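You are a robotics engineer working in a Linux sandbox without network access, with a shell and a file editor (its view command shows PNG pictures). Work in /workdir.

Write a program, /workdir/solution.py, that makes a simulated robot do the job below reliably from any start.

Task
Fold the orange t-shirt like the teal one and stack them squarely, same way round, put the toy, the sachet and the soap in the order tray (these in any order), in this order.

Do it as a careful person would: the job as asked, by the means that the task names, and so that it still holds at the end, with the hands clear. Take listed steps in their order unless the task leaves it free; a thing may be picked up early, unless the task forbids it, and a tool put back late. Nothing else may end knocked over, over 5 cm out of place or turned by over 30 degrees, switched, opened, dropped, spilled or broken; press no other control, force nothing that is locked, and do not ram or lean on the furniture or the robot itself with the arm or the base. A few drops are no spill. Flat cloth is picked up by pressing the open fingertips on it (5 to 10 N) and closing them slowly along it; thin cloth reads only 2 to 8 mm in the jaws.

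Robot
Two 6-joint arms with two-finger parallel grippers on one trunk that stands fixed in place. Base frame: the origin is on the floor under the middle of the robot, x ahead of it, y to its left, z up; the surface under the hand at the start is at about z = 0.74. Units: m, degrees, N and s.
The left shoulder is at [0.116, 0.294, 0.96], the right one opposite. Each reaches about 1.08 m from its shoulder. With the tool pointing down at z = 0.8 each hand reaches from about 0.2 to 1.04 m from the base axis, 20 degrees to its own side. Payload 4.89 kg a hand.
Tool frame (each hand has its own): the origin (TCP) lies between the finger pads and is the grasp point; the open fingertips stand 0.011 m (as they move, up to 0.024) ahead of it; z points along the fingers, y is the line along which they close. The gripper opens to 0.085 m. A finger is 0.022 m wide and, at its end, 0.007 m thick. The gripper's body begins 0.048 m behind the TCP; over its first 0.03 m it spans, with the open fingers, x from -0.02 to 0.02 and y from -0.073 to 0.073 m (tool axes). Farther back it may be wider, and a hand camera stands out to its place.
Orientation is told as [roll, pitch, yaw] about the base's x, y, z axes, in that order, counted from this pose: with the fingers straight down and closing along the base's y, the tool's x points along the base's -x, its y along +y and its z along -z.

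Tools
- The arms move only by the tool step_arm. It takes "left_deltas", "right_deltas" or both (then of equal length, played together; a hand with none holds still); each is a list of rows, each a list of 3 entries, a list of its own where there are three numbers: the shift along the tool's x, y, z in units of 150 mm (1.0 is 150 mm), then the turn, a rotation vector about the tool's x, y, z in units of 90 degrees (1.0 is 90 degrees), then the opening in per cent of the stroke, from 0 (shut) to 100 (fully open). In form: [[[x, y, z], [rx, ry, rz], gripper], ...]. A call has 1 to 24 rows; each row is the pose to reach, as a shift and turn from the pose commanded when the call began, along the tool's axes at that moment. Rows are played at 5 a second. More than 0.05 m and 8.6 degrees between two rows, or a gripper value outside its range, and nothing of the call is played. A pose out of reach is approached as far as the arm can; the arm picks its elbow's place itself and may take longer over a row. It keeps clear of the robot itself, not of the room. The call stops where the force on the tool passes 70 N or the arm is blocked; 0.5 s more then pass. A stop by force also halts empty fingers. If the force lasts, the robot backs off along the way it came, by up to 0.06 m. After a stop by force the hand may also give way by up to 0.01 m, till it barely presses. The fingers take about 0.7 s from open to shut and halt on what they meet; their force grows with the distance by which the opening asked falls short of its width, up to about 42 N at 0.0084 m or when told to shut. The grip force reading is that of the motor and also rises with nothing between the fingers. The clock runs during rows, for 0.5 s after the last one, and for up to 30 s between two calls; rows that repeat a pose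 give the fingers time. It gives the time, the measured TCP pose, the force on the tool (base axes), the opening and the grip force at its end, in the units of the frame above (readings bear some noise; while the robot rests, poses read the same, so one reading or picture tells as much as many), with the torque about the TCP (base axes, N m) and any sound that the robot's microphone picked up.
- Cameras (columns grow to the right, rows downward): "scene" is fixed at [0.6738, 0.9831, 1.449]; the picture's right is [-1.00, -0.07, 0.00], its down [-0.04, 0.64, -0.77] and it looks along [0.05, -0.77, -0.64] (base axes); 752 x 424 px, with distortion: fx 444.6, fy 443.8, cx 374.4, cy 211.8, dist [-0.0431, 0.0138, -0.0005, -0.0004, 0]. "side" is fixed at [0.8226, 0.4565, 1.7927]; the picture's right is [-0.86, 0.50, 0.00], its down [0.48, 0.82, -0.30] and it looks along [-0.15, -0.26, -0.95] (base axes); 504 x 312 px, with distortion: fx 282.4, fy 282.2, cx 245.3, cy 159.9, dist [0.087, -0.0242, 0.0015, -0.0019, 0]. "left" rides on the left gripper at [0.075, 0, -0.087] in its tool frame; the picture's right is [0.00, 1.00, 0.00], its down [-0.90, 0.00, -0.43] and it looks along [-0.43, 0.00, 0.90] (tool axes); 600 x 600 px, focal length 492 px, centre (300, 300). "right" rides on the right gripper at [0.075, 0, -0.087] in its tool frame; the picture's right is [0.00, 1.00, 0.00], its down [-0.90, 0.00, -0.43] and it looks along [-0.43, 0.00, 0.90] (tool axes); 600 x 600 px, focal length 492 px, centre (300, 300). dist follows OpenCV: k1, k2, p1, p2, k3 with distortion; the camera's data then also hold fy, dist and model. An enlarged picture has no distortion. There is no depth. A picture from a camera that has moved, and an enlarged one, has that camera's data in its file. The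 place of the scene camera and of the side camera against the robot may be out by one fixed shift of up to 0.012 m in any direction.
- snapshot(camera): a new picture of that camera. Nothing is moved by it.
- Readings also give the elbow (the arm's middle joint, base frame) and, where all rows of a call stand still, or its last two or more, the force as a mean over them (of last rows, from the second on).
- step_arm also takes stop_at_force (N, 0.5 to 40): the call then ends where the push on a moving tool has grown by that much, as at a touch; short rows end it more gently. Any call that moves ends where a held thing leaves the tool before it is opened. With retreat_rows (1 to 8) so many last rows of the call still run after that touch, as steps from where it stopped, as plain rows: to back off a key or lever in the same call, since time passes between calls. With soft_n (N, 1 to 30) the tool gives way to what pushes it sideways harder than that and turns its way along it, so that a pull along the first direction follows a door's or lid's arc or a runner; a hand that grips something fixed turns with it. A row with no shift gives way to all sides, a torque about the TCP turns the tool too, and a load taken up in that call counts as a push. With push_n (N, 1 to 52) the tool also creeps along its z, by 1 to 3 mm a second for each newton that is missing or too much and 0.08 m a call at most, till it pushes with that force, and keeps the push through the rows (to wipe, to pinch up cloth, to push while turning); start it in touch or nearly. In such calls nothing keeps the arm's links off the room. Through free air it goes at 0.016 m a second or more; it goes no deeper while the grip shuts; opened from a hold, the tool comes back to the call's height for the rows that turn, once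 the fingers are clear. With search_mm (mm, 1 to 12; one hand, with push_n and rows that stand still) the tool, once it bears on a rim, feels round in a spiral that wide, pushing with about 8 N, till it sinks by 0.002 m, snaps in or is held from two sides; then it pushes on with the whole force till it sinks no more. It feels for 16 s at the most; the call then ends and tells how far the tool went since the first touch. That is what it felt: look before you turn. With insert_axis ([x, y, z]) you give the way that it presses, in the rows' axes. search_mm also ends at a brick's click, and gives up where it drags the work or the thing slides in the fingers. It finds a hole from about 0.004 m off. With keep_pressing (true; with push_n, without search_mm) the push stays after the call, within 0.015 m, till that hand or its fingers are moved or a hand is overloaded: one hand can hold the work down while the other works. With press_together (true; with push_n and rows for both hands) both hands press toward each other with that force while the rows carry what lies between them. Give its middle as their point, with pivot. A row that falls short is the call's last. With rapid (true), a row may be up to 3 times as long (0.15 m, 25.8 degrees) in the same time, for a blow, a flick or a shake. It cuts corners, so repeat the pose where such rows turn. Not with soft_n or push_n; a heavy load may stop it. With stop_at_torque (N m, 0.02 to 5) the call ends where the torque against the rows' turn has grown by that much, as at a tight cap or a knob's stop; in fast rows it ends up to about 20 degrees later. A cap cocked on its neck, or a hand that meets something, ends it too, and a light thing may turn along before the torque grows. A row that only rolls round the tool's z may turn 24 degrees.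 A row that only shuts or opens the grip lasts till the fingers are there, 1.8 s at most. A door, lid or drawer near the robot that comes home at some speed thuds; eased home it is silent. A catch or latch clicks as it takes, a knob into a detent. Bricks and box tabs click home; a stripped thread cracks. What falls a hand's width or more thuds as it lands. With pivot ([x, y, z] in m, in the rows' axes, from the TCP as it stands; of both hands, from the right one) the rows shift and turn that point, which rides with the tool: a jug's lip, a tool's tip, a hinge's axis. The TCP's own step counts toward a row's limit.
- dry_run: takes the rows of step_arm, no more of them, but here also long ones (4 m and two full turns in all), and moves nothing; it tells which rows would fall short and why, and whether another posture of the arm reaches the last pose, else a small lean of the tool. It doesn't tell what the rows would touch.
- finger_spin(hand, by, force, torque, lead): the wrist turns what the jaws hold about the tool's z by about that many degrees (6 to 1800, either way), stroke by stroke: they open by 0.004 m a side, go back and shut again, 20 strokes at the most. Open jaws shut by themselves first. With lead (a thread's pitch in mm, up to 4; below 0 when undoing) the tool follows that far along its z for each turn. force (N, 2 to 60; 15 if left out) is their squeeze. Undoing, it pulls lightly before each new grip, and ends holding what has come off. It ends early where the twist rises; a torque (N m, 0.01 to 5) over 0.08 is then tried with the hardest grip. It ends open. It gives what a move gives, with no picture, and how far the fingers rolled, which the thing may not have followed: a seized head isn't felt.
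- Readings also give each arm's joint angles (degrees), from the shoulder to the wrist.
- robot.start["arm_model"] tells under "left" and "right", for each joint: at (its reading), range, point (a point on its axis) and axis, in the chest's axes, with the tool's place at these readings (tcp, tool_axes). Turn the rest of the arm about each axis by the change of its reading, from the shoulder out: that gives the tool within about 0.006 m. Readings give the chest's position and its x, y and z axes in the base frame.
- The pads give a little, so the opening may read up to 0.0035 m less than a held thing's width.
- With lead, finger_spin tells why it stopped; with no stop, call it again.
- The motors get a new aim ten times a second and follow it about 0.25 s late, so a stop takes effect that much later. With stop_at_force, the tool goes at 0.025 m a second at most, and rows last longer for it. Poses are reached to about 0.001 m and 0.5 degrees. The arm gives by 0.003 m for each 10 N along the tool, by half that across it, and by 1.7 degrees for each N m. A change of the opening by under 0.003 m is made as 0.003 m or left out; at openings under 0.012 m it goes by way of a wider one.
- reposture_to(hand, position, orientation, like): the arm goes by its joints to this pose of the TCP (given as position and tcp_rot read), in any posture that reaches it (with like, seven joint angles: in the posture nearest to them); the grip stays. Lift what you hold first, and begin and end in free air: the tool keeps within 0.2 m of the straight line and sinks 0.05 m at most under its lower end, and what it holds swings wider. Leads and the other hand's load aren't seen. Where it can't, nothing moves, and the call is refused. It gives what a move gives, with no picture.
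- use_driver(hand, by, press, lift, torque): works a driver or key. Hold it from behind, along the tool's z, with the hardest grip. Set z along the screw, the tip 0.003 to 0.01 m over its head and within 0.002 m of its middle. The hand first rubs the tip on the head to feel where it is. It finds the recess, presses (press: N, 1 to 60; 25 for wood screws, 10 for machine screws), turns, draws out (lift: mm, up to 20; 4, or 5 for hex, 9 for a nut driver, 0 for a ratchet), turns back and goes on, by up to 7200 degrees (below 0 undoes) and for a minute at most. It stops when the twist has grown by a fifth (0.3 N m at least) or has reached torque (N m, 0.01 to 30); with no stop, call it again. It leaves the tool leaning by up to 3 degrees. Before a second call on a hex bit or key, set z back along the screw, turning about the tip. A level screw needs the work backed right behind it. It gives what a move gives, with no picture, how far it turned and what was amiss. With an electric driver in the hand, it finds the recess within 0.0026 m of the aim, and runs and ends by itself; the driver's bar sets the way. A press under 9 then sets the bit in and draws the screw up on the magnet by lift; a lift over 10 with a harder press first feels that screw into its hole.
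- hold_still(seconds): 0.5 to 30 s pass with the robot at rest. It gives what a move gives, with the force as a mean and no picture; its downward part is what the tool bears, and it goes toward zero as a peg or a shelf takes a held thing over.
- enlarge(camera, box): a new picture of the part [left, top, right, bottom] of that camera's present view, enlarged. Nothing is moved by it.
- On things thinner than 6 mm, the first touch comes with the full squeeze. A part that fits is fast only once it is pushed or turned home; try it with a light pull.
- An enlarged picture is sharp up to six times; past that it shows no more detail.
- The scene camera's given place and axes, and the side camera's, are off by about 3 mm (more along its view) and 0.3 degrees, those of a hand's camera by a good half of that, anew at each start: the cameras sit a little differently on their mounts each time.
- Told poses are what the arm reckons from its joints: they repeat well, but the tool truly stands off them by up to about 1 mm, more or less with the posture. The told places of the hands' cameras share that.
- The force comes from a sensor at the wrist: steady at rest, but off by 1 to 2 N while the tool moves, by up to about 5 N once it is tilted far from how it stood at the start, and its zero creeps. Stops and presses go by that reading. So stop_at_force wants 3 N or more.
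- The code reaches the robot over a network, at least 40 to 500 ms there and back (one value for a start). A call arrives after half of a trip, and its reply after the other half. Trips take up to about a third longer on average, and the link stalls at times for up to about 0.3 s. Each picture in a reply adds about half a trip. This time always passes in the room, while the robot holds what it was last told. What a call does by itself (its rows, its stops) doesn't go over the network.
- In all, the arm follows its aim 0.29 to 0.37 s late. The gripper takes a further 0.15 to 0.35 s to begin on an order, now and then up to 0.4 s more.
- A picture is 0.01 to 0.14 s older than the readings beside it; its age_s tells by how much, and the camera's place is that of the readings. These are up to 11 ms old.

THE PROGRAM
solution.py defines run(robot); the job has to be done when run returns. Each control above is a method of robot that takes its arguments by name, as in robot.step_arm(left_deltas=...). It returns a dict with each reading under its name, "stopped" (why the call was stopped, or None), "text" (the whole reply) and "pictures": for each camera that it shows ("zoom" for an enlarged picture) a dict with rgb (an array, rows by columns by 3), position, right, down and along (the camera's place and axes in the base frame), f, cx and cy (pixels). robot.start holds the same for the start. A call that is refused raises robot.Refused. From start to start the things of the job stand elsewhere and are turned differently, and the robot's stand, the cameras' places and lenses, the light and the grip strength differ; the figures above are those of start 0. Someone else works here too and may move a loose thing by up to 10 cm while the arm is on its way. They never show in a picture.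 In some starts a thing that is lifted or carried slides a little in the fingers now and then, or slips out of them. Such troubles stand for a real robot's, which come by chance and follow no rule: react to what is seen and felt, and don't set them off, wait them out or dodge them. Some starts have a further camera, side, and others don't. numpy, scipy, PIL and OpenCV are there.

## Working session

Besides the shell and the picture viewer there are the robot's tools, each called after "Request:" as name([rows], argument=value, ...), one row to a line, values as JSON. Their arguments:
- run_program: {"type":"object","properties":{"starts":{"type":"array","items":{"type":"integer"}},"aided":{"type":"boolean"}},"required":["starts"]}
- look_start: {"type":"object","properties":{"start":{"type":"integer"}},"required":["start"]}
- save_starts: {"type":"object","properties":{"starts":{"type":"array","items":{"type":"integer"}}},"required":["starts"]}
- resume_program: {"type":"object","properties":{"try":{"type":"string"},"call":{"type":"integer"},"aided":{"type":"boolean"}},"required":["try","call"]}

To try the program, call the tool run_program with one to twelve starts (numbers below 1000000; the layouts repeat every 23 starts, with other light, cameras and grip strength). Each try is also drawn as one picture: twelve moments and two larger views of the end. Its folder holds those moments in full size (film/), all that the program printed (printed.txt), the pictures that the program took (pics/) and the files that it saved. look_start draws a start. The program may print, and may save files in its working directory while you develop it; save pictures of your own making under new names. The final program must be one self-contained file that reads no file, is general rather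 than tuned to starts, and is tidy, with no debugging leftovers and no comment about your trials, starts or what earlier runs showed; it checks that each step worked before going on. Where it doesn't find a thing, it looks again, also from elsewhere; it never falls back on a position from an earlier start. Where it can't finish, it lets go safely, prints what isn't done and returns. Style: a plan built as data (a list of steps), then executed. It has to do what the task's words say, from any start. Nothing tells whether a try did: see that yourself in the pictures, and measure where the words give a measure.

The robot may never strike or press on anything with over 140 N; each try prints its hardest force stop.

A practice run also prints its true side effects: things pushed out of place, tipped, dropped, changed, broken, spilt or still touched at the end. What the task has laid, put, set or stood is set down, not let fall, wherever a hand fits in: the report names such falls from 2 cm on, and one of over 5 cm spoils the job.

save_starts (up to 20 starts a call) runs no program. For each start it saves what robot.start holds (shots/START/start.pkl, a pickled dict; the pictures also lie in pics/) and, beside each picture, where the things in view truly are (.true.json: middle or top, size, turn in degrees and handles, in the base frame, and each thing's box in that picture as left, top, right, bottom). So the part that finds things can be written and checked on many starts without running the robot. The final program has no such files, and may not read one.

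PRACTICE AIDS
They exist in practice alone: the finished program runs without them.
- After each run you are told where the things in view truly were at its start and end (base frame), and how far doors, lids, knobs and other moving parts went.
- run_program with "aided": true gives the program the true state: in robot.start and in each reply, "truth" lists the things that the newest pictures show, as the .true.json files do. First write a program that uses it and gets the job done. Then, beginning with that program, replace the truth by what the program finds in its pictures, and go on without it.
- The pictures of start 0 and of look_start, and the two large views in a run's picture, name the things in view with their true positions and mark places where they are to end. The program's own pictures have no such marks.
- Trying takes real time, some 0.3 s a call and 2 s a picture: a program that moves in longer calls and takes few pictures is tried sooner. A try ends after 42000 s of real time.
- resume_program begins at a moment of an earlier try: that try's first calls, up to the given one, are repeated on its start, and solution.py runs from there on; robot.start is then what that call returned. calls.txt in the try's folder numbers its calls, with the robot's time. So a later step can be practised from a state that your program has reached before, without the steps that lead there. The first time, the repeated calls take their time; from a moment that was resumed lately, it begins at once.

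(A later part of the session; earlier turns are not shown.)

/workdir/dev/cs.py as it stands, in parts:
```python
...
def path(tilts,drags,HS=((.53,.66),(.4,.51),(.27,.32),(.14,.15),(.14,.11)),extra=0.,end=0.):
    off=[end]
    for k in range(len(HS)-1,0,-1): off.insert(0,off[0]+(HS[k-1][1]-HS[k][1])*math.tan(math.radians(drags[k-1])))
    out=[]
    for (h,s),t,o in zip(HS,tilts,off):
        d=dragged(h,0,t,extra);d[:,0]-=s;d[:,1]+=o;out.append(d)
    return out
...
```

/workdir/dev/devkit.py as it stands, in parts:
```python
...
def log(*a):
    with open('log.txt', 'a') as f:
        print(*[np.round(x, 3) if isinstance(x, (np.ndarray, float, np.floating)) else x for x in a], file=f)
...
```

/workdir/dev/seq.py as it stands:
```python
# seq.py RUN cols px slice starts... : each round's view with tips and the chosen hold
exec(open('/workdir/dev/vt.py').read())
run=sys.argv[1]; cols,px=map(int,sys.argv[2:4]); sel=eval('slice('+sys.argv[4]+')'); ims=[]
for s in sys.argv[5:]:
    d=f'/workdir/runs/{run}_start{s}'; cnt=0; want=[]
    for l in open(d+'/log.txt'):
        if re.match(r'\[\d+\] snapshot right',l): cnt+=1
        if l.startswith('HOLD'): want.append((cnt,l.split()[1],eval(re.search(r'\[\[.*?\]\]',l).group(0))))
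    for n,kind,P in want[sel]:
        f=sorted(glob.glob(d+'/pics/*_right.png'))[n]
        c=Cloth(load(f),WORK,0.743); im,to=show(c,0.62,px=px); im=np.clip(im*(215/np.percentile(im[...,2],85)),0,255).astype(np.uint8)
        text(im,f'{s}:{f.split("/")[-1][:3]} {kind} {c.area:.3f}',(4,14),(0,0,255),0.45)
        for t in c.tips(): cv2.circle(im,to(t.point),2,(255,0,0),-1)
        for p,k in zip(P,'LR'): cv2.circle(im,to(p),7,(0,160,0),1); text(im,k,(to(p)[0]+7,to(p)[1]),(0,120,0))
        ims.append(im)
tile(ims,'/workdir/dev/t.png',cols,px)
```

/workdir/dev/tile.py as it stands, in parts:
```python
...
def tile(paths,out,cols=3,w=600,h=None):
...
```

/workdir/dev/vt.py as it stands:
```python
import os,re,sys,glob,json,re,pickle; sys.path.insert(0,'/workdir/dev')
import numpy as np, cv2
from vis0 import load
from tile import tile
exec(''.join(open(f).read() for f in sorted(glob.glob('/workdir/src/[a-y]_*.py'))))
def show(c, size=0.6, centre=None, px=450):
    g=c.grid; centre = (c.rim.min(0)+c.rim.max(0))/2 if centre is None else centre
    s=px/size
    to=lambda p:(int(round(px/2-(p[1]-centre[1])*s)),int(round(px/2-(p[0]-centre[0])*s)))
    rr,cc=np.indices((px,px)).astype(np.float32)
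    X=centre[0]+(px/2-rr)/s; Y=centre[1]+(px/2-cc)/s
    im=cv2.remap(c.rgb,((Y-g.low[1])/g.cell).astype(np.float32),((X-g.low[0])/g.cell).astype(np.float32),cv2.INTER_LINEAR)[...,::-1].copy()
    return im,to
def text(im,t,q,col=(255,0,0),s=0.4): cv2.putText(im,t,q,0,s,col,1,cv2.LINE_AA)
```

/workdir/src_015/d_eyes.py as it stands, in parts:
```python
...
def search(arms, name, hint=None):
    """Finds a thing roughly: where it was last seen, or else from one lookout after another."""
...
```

```bash
cd /workdir && grep -v TRUTH runs/015_start73/log.txt | grep -B14 -A12 "TROUBLE the hands" | cut -c1-420; python3 dev/seq.py 015 6 330 None 73 77 70
```

```text
STEP 1 lay the orange shirt on its front and fold its far side in
[56] 7r t=140.8 real=6 l [0.52,0.266,1.09] [0,0,0] F[-0.2,0.7,-0.1] w0.0852 g0.1 | r [0.53,-0.196,1.331] [0,0,0] F[-0.3,-0.3,0.1] w0.0852 g0.0  
[57] snapshot right t=None real=2
LOOK area 0.137 print 0.0
tips [([0.458, -0.263], 97, 0.86), ([0.932, -0.332], 51, 0.46), ([0.945, -0.242], 119, 0.28), ([0.926, 0.007], 86, 0.83), ([0.824, -0.022], 97, 0.68)]
HOLD cornersN [[0.458, -0.263], [0.932, -0.332]] [30, -29] {'left': -119.9212109247485, 'right': -61.229559207829595}
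[58] 7r t=144.1 real=6 l [0.473,-0.252,0.85] [0,10,30] F[0.0,-0.2,0.7] w0.0341 g0.1 | r [0.916,-0.322,0.849] [0,-5,-28] F[0.0,0.0,0.8] w0.0341 g0.1  
[59] snapshot left t=None real=2
pinch left [ 0.457 -0.269] yaw 29.921 lean [-8.667 -4.988]
[60] snapshot right t=None real=2
pinch right [ 0.929 -0.34 ] yaw -28.77 lean [ 4.383 -2.407]
[61] 4r t=151.7 real=370 l [0.474,-0.258,0.768] [0,10,30] F[-0.1,1.1,7.3] w0.006 g3.4 | r [0.914,-0.331,0.766] [0,-5,-29] F[0.6,-0.2,3.2] w0.0036 g27.2  
[62] 2r t=155.1 real=175 l [0.474,-0.258,0.769] [0,10,30] F[0.1,0.1,0.8] w0.0036 g26.9  
[63] 19r t=156.5 real=62 l [0.473,-0.26,0.826] [-2,6,14] F[-0.1,0.4,0.0] w0.0036 g26.5 | r [0.914,-0.331,0.844] [1,-5,-39] F[0.0,-0.2,-0.4] w0.0036 g26.9  ['left hand out of reach,approached as far as the arm can: row 2 (row 2: the arm would meet the other arm; short by 0.015 m and 4.0 degrees)']
TROUBLE the hands were stopped (the arm fell short)
[64] 14r t=157.7 real=49 l [0.472,-0.26,0.844] [-2,6,14] F[0.5,0.1,-0.6] w0.0036 g26.6 | r [0.914,-0.331,0.884] [1,-5,-39] F[-0.2,0.1,-0.2] w0.0036 g27.1  ['left hand out of reach,approached as far as the arm can: row 1 (row 1: the arm would meet the other arm; short by 0.025 m and 0.0 degrees)']
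[65] 1r t=159.4 real=45 l [0.472,-0.26,0.844] [-2,6,14] F[0.1,0.4,-0.3] w0.0328 g0.1 | r [0.914,-0.331,0.884] [1,-5,-39] F[0.0,0.0,-0.1] w0.0324 g0.0  
[66] 2r t=160.7 real=6 l [0.478,-0.257,0.893] [-2,6,14] F[-0.1,0.0,0.1] w0.0328 g0.0 | r [0.91,-0.329,0.934] [1,-5,-39] F[0.3,-0.6,-0.4] w0.0324 g0.1  
STEP 1 lay the orange shirt on its front and fold its far side in
[67] 6r t=163.7 real=7 l [0.522,0.264,1.09] [0,0,0] F[-0.4,0.5,0.2] w0.0852 g0.1 | r [0.529,-0.196,1.329] [0,0,0] F[0.2,-0.6,0.2] w0.0848 g0.0  
[68] snapshot right t=None real=2
LOOK area 0.118 print 0.0
tips [([0.46, -0.277], 68, 0.87), ([0.924, -0.339], 131, 0.08), ([0.949, -0.321], 110, 0.36), ([0.933, -0.055], 89, 0.74), ([0.83, -0.086], 101, 0.7), ([0.583, -0.056], 119, 0.28)]
HOLD flankl [[0.933, -0.055], [0.583, -0.056]] [-70, -95] {'left': 97.94705878868528, 'right': 97.94705878868528}
[69] 7r t=168.0 real=7 l [0.922,-0.058,0.85] [0,-30,-70] F[-1.3,1.5,0.8] w0.0335 g0.1 | r [0.581,-0.07,0.85] [0,0,-95] F[0.3,-0.2,0.5] w0.0345 g0.0  
[70] snapshot left t=None real=2
pinch left [ 0.932 -0.059] yaw -70.117 lean [ 10.203 -28.212]
```

View /workdir/dev/t.png

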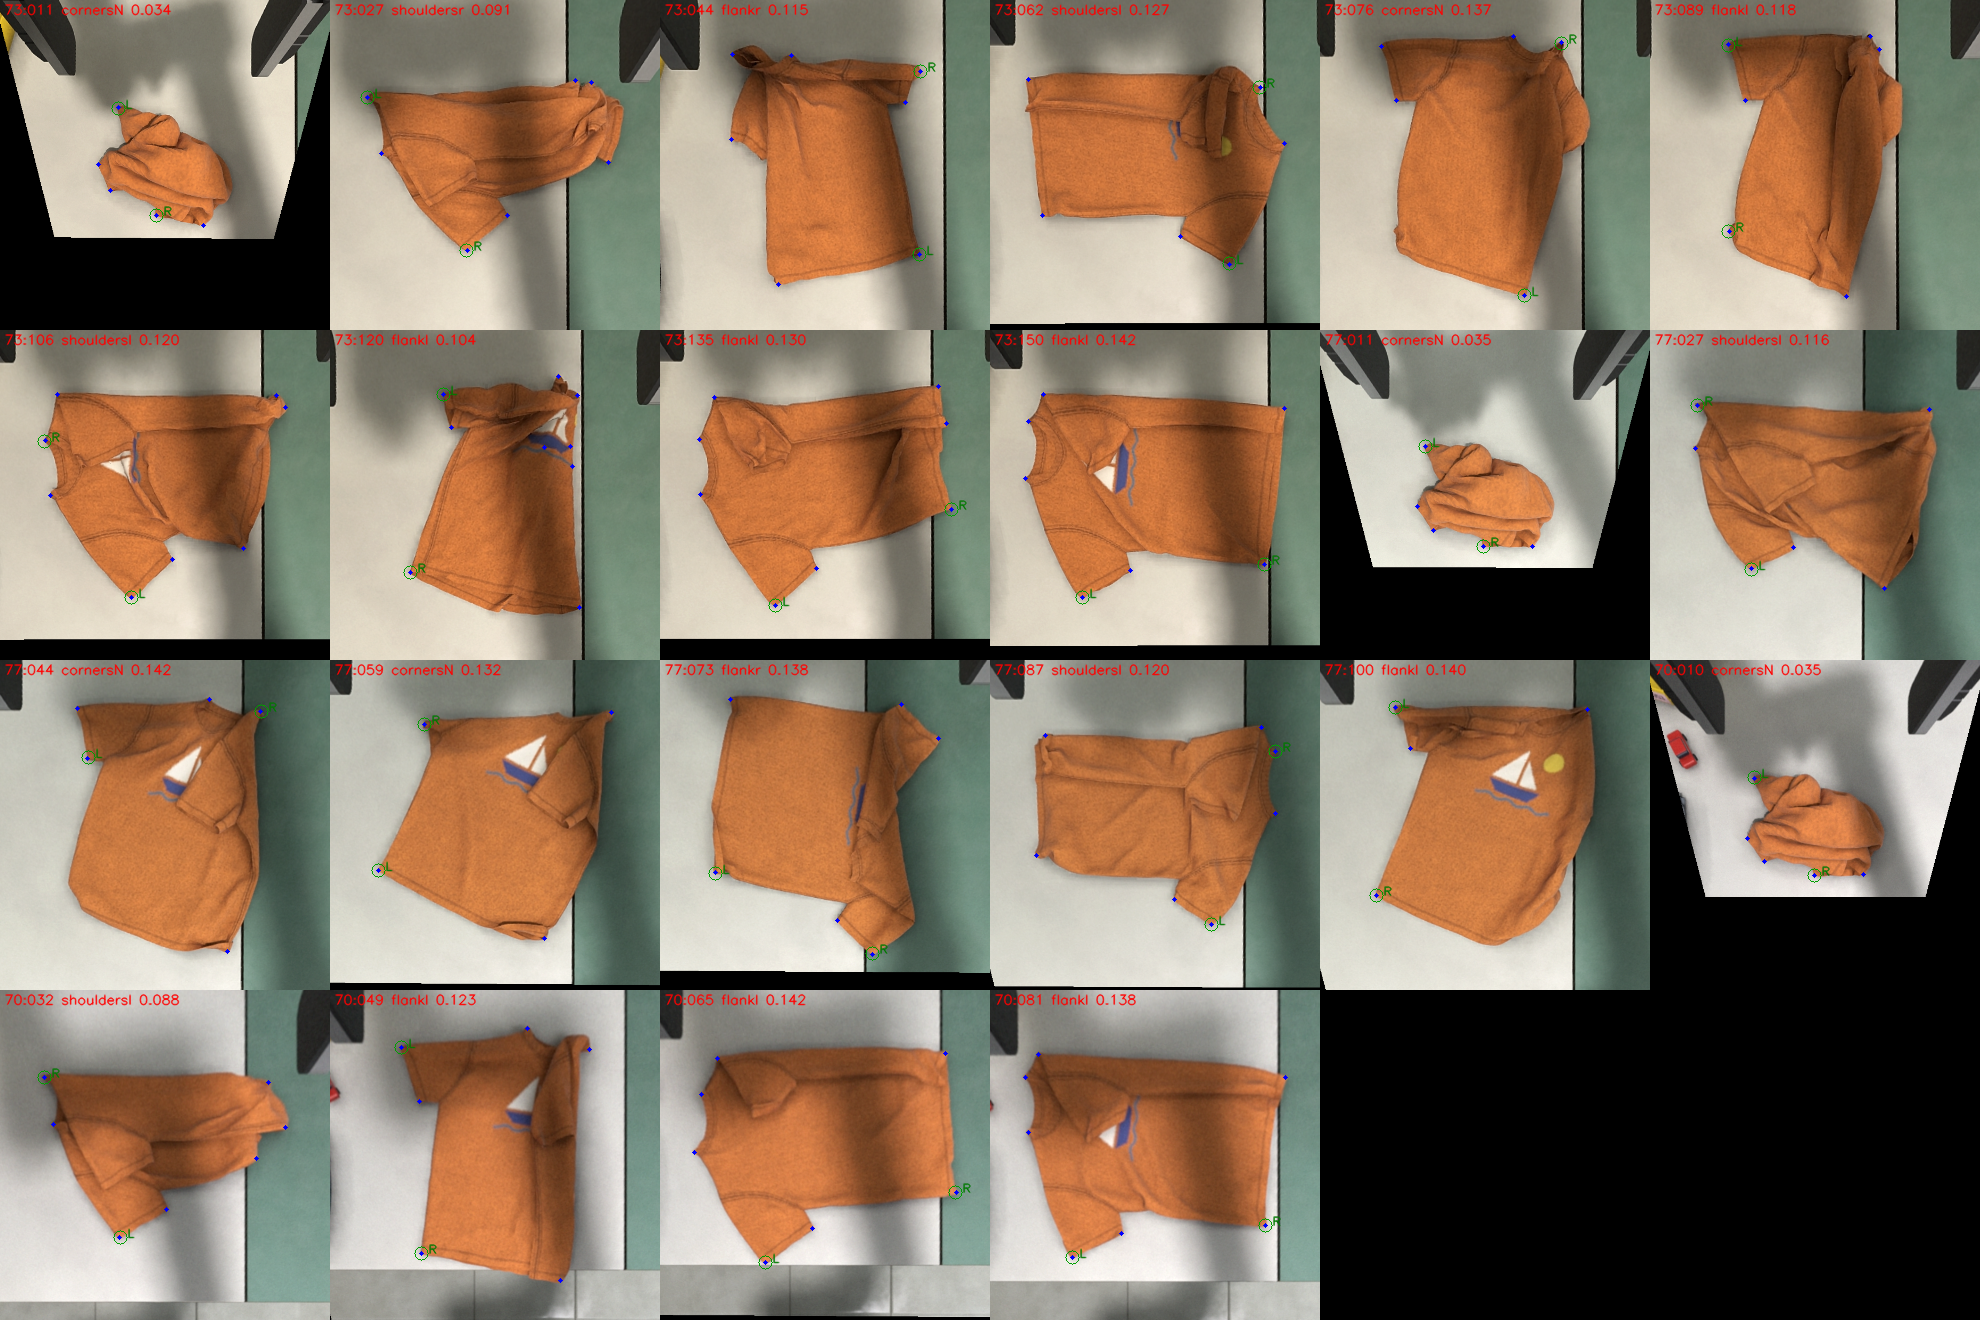

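```bash
cd /workdir && cat > dev/t10.py <<'EOF'
# pictures from the left hand after a "did not come up"
import re,glob,sys,cv2,numpy as np
sys.path.insert(0,'/workdir/dev'); from tile import tile
ims=[]
for d in sorted(glob.glob('/workdir/runs/01[235]_start*')):
    cnt=0; marks=[]
    for l in open(d+'/log.txt'):
        if re.match(r'\[\d+\] snapshot left',l): cnt+=1
        if l.startswith('TROUBLE') and re.search('soap|toy|sachet',l): marks.append((cnt,l.strip()))
    fs=sorted(glob.glob(d+'/pics/*_left.png'))
    for n,l in marks:
        print(d,l)
        if 'come up' in l:
            for k in (n-1,n+3):
                im=cv2.imread(fs[k]); cv2.putText(im,d[-11:]+' '+l[12:19],(5,25),0,0.8,(0,0,255),2); ims.append(cv2.resize(im,(400,400)))
tile(ims,'/workdir/dev/t.png',4,400)
EOF
python3 dev/t10.py
```

```text
/workdir/runs/012_start2 TROUBLE the toy did not come up
/workdir/runs/012_start2 TROUBLE the toy did not come up
/workdir/runs/012_start2 TROUBLE the toy did not come upTraceback (most recent call last):
  File "/workdir/dev/t10.py", line 15, in <module>
    im=cv2.imread(fs[k]); cv2.putText(im,d[-11:]+' '+l[12:19],(5,25),0,0.8,(0,0,255),2); ims.append(cv2.resize(im,(400,400)))
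                  ~~^^^
IndexError: list index out of range
```

View /workdir/dev/t.png

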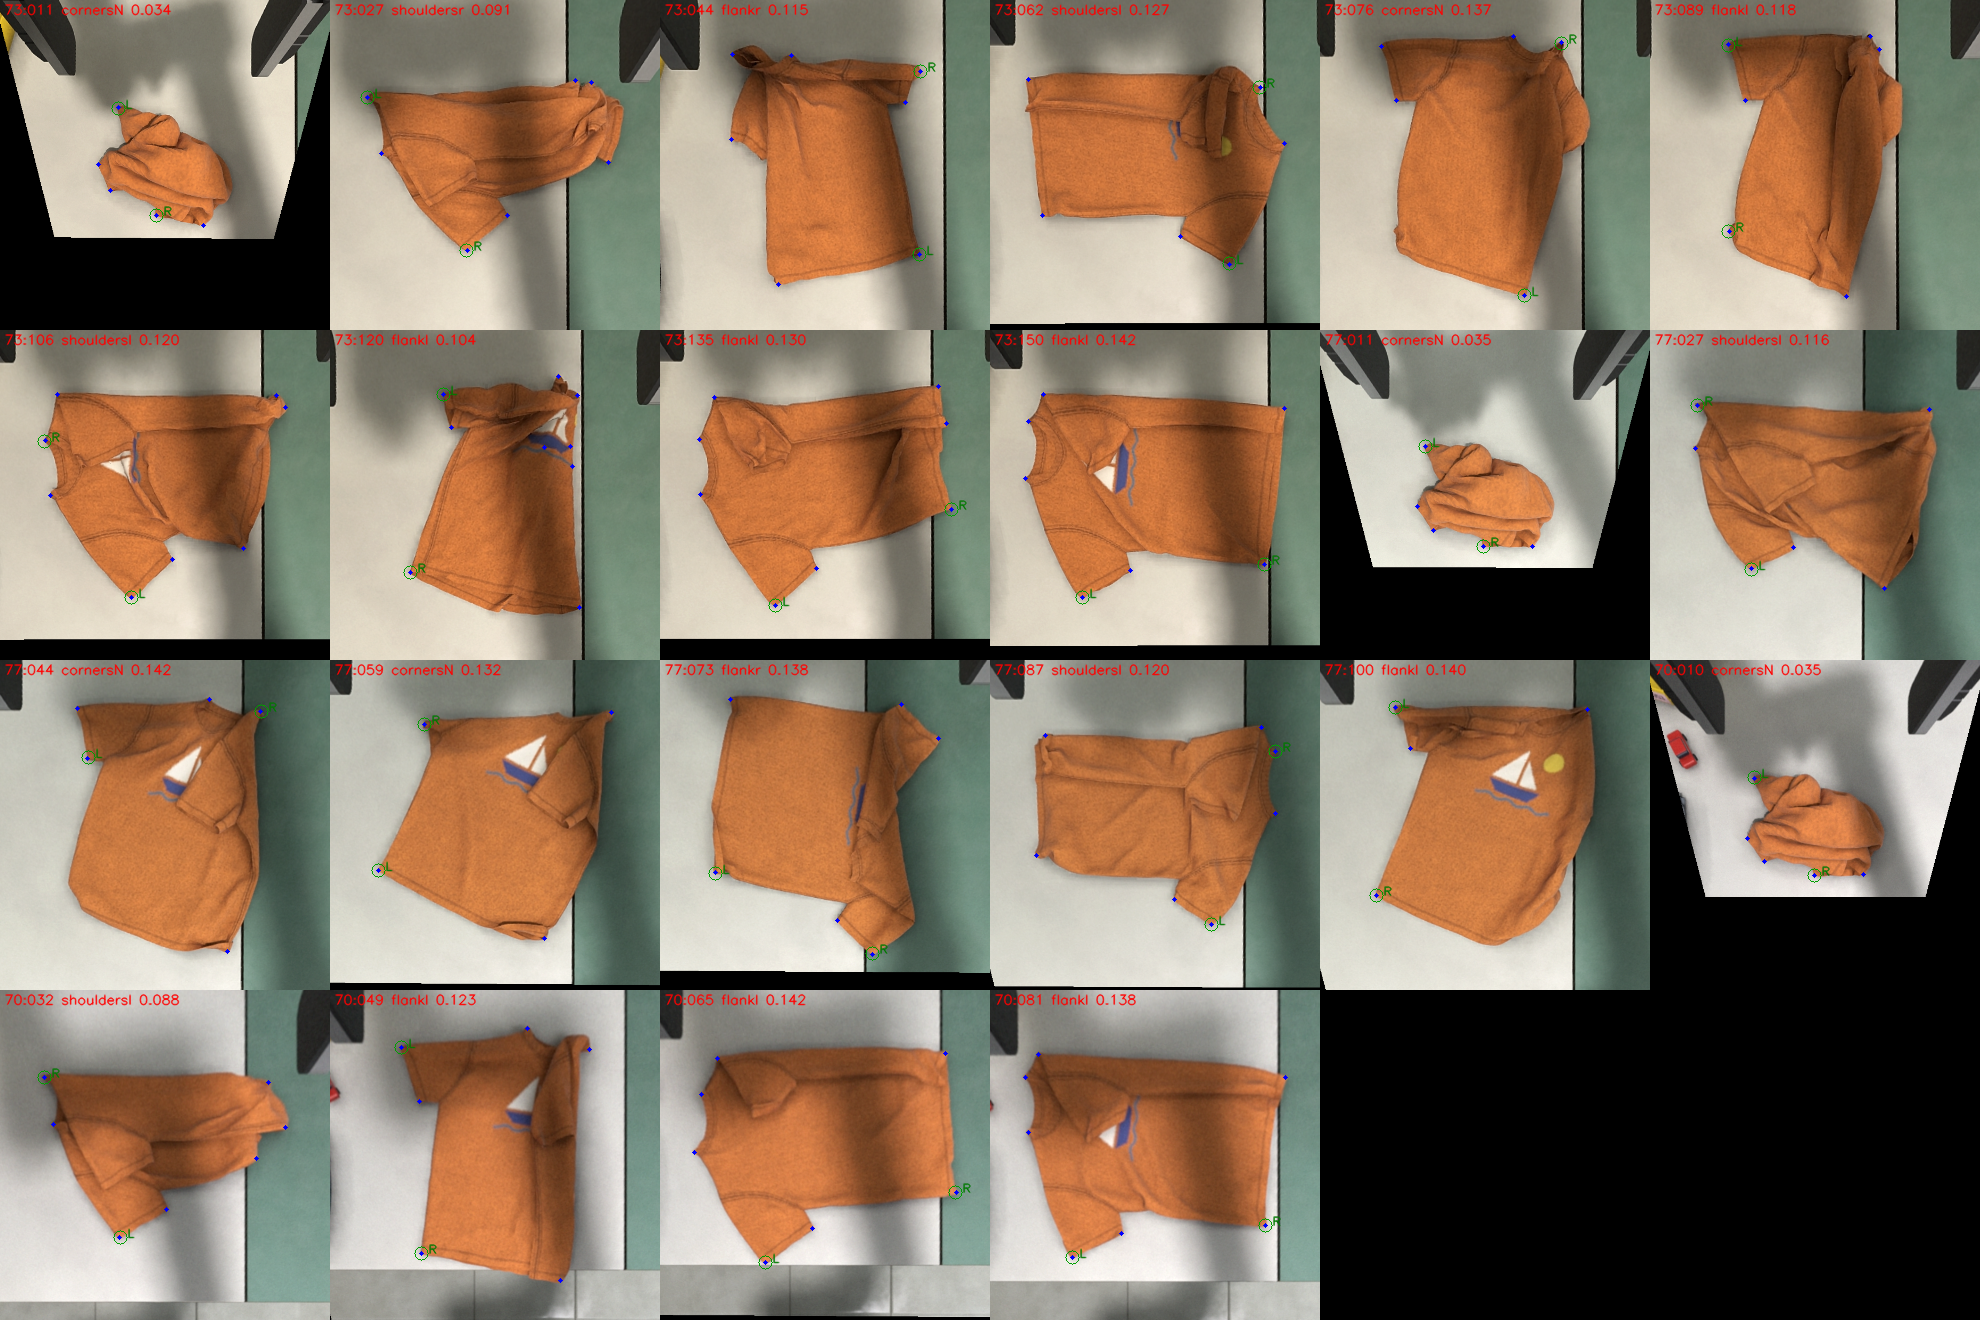

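```bash
cd /workdir; ls; ls src dev | head -150; wc -l src/*.py
```

```text
__pycache__
dev
pics
runs
shots
solution.py
src
src_009
src_010
src_012
src_013
src_014
src_015
start0
dev:
big.py
build.sh
cs.py
devkit.py
e1.py
e10.py
e2.py
e3.py
e4.py
e5.py
e6.py
e7.py
e8.py
e9.py
env.py
kin.py
lib0.py
looks.py
m.png
m3.py
m3b.py
m5.py
m_left.png
m_right.png
mock.py
mont.py
mont2.py
rd.py
rd12.py
seq.py
stk.py
t.png
t1.png
t1.py
t10.py
t2.png
t2.py
t3.py
t4.py
t5.py
t6.py
t7.py
t8.py
t9.py
tile.py
tops.py
vis0.py
vt.py
zc.py

src:
a_core.py
b_boxes.py
b_cloth.py
c_hands.py
d_eyes.py
e_open.py
f_fold.py
g_things.py
h_plan.py
  310 src/a_core.py
   67 src/b_boxes.py
  140 src/b_cloth.py
  262 src/c_hands.py
   51 src/d_eyes.py
  251 src/e_open.py
  184 src/f_fold.py
  135 src/g_things.py
   85 src/h_plan.py
 1485 total
```

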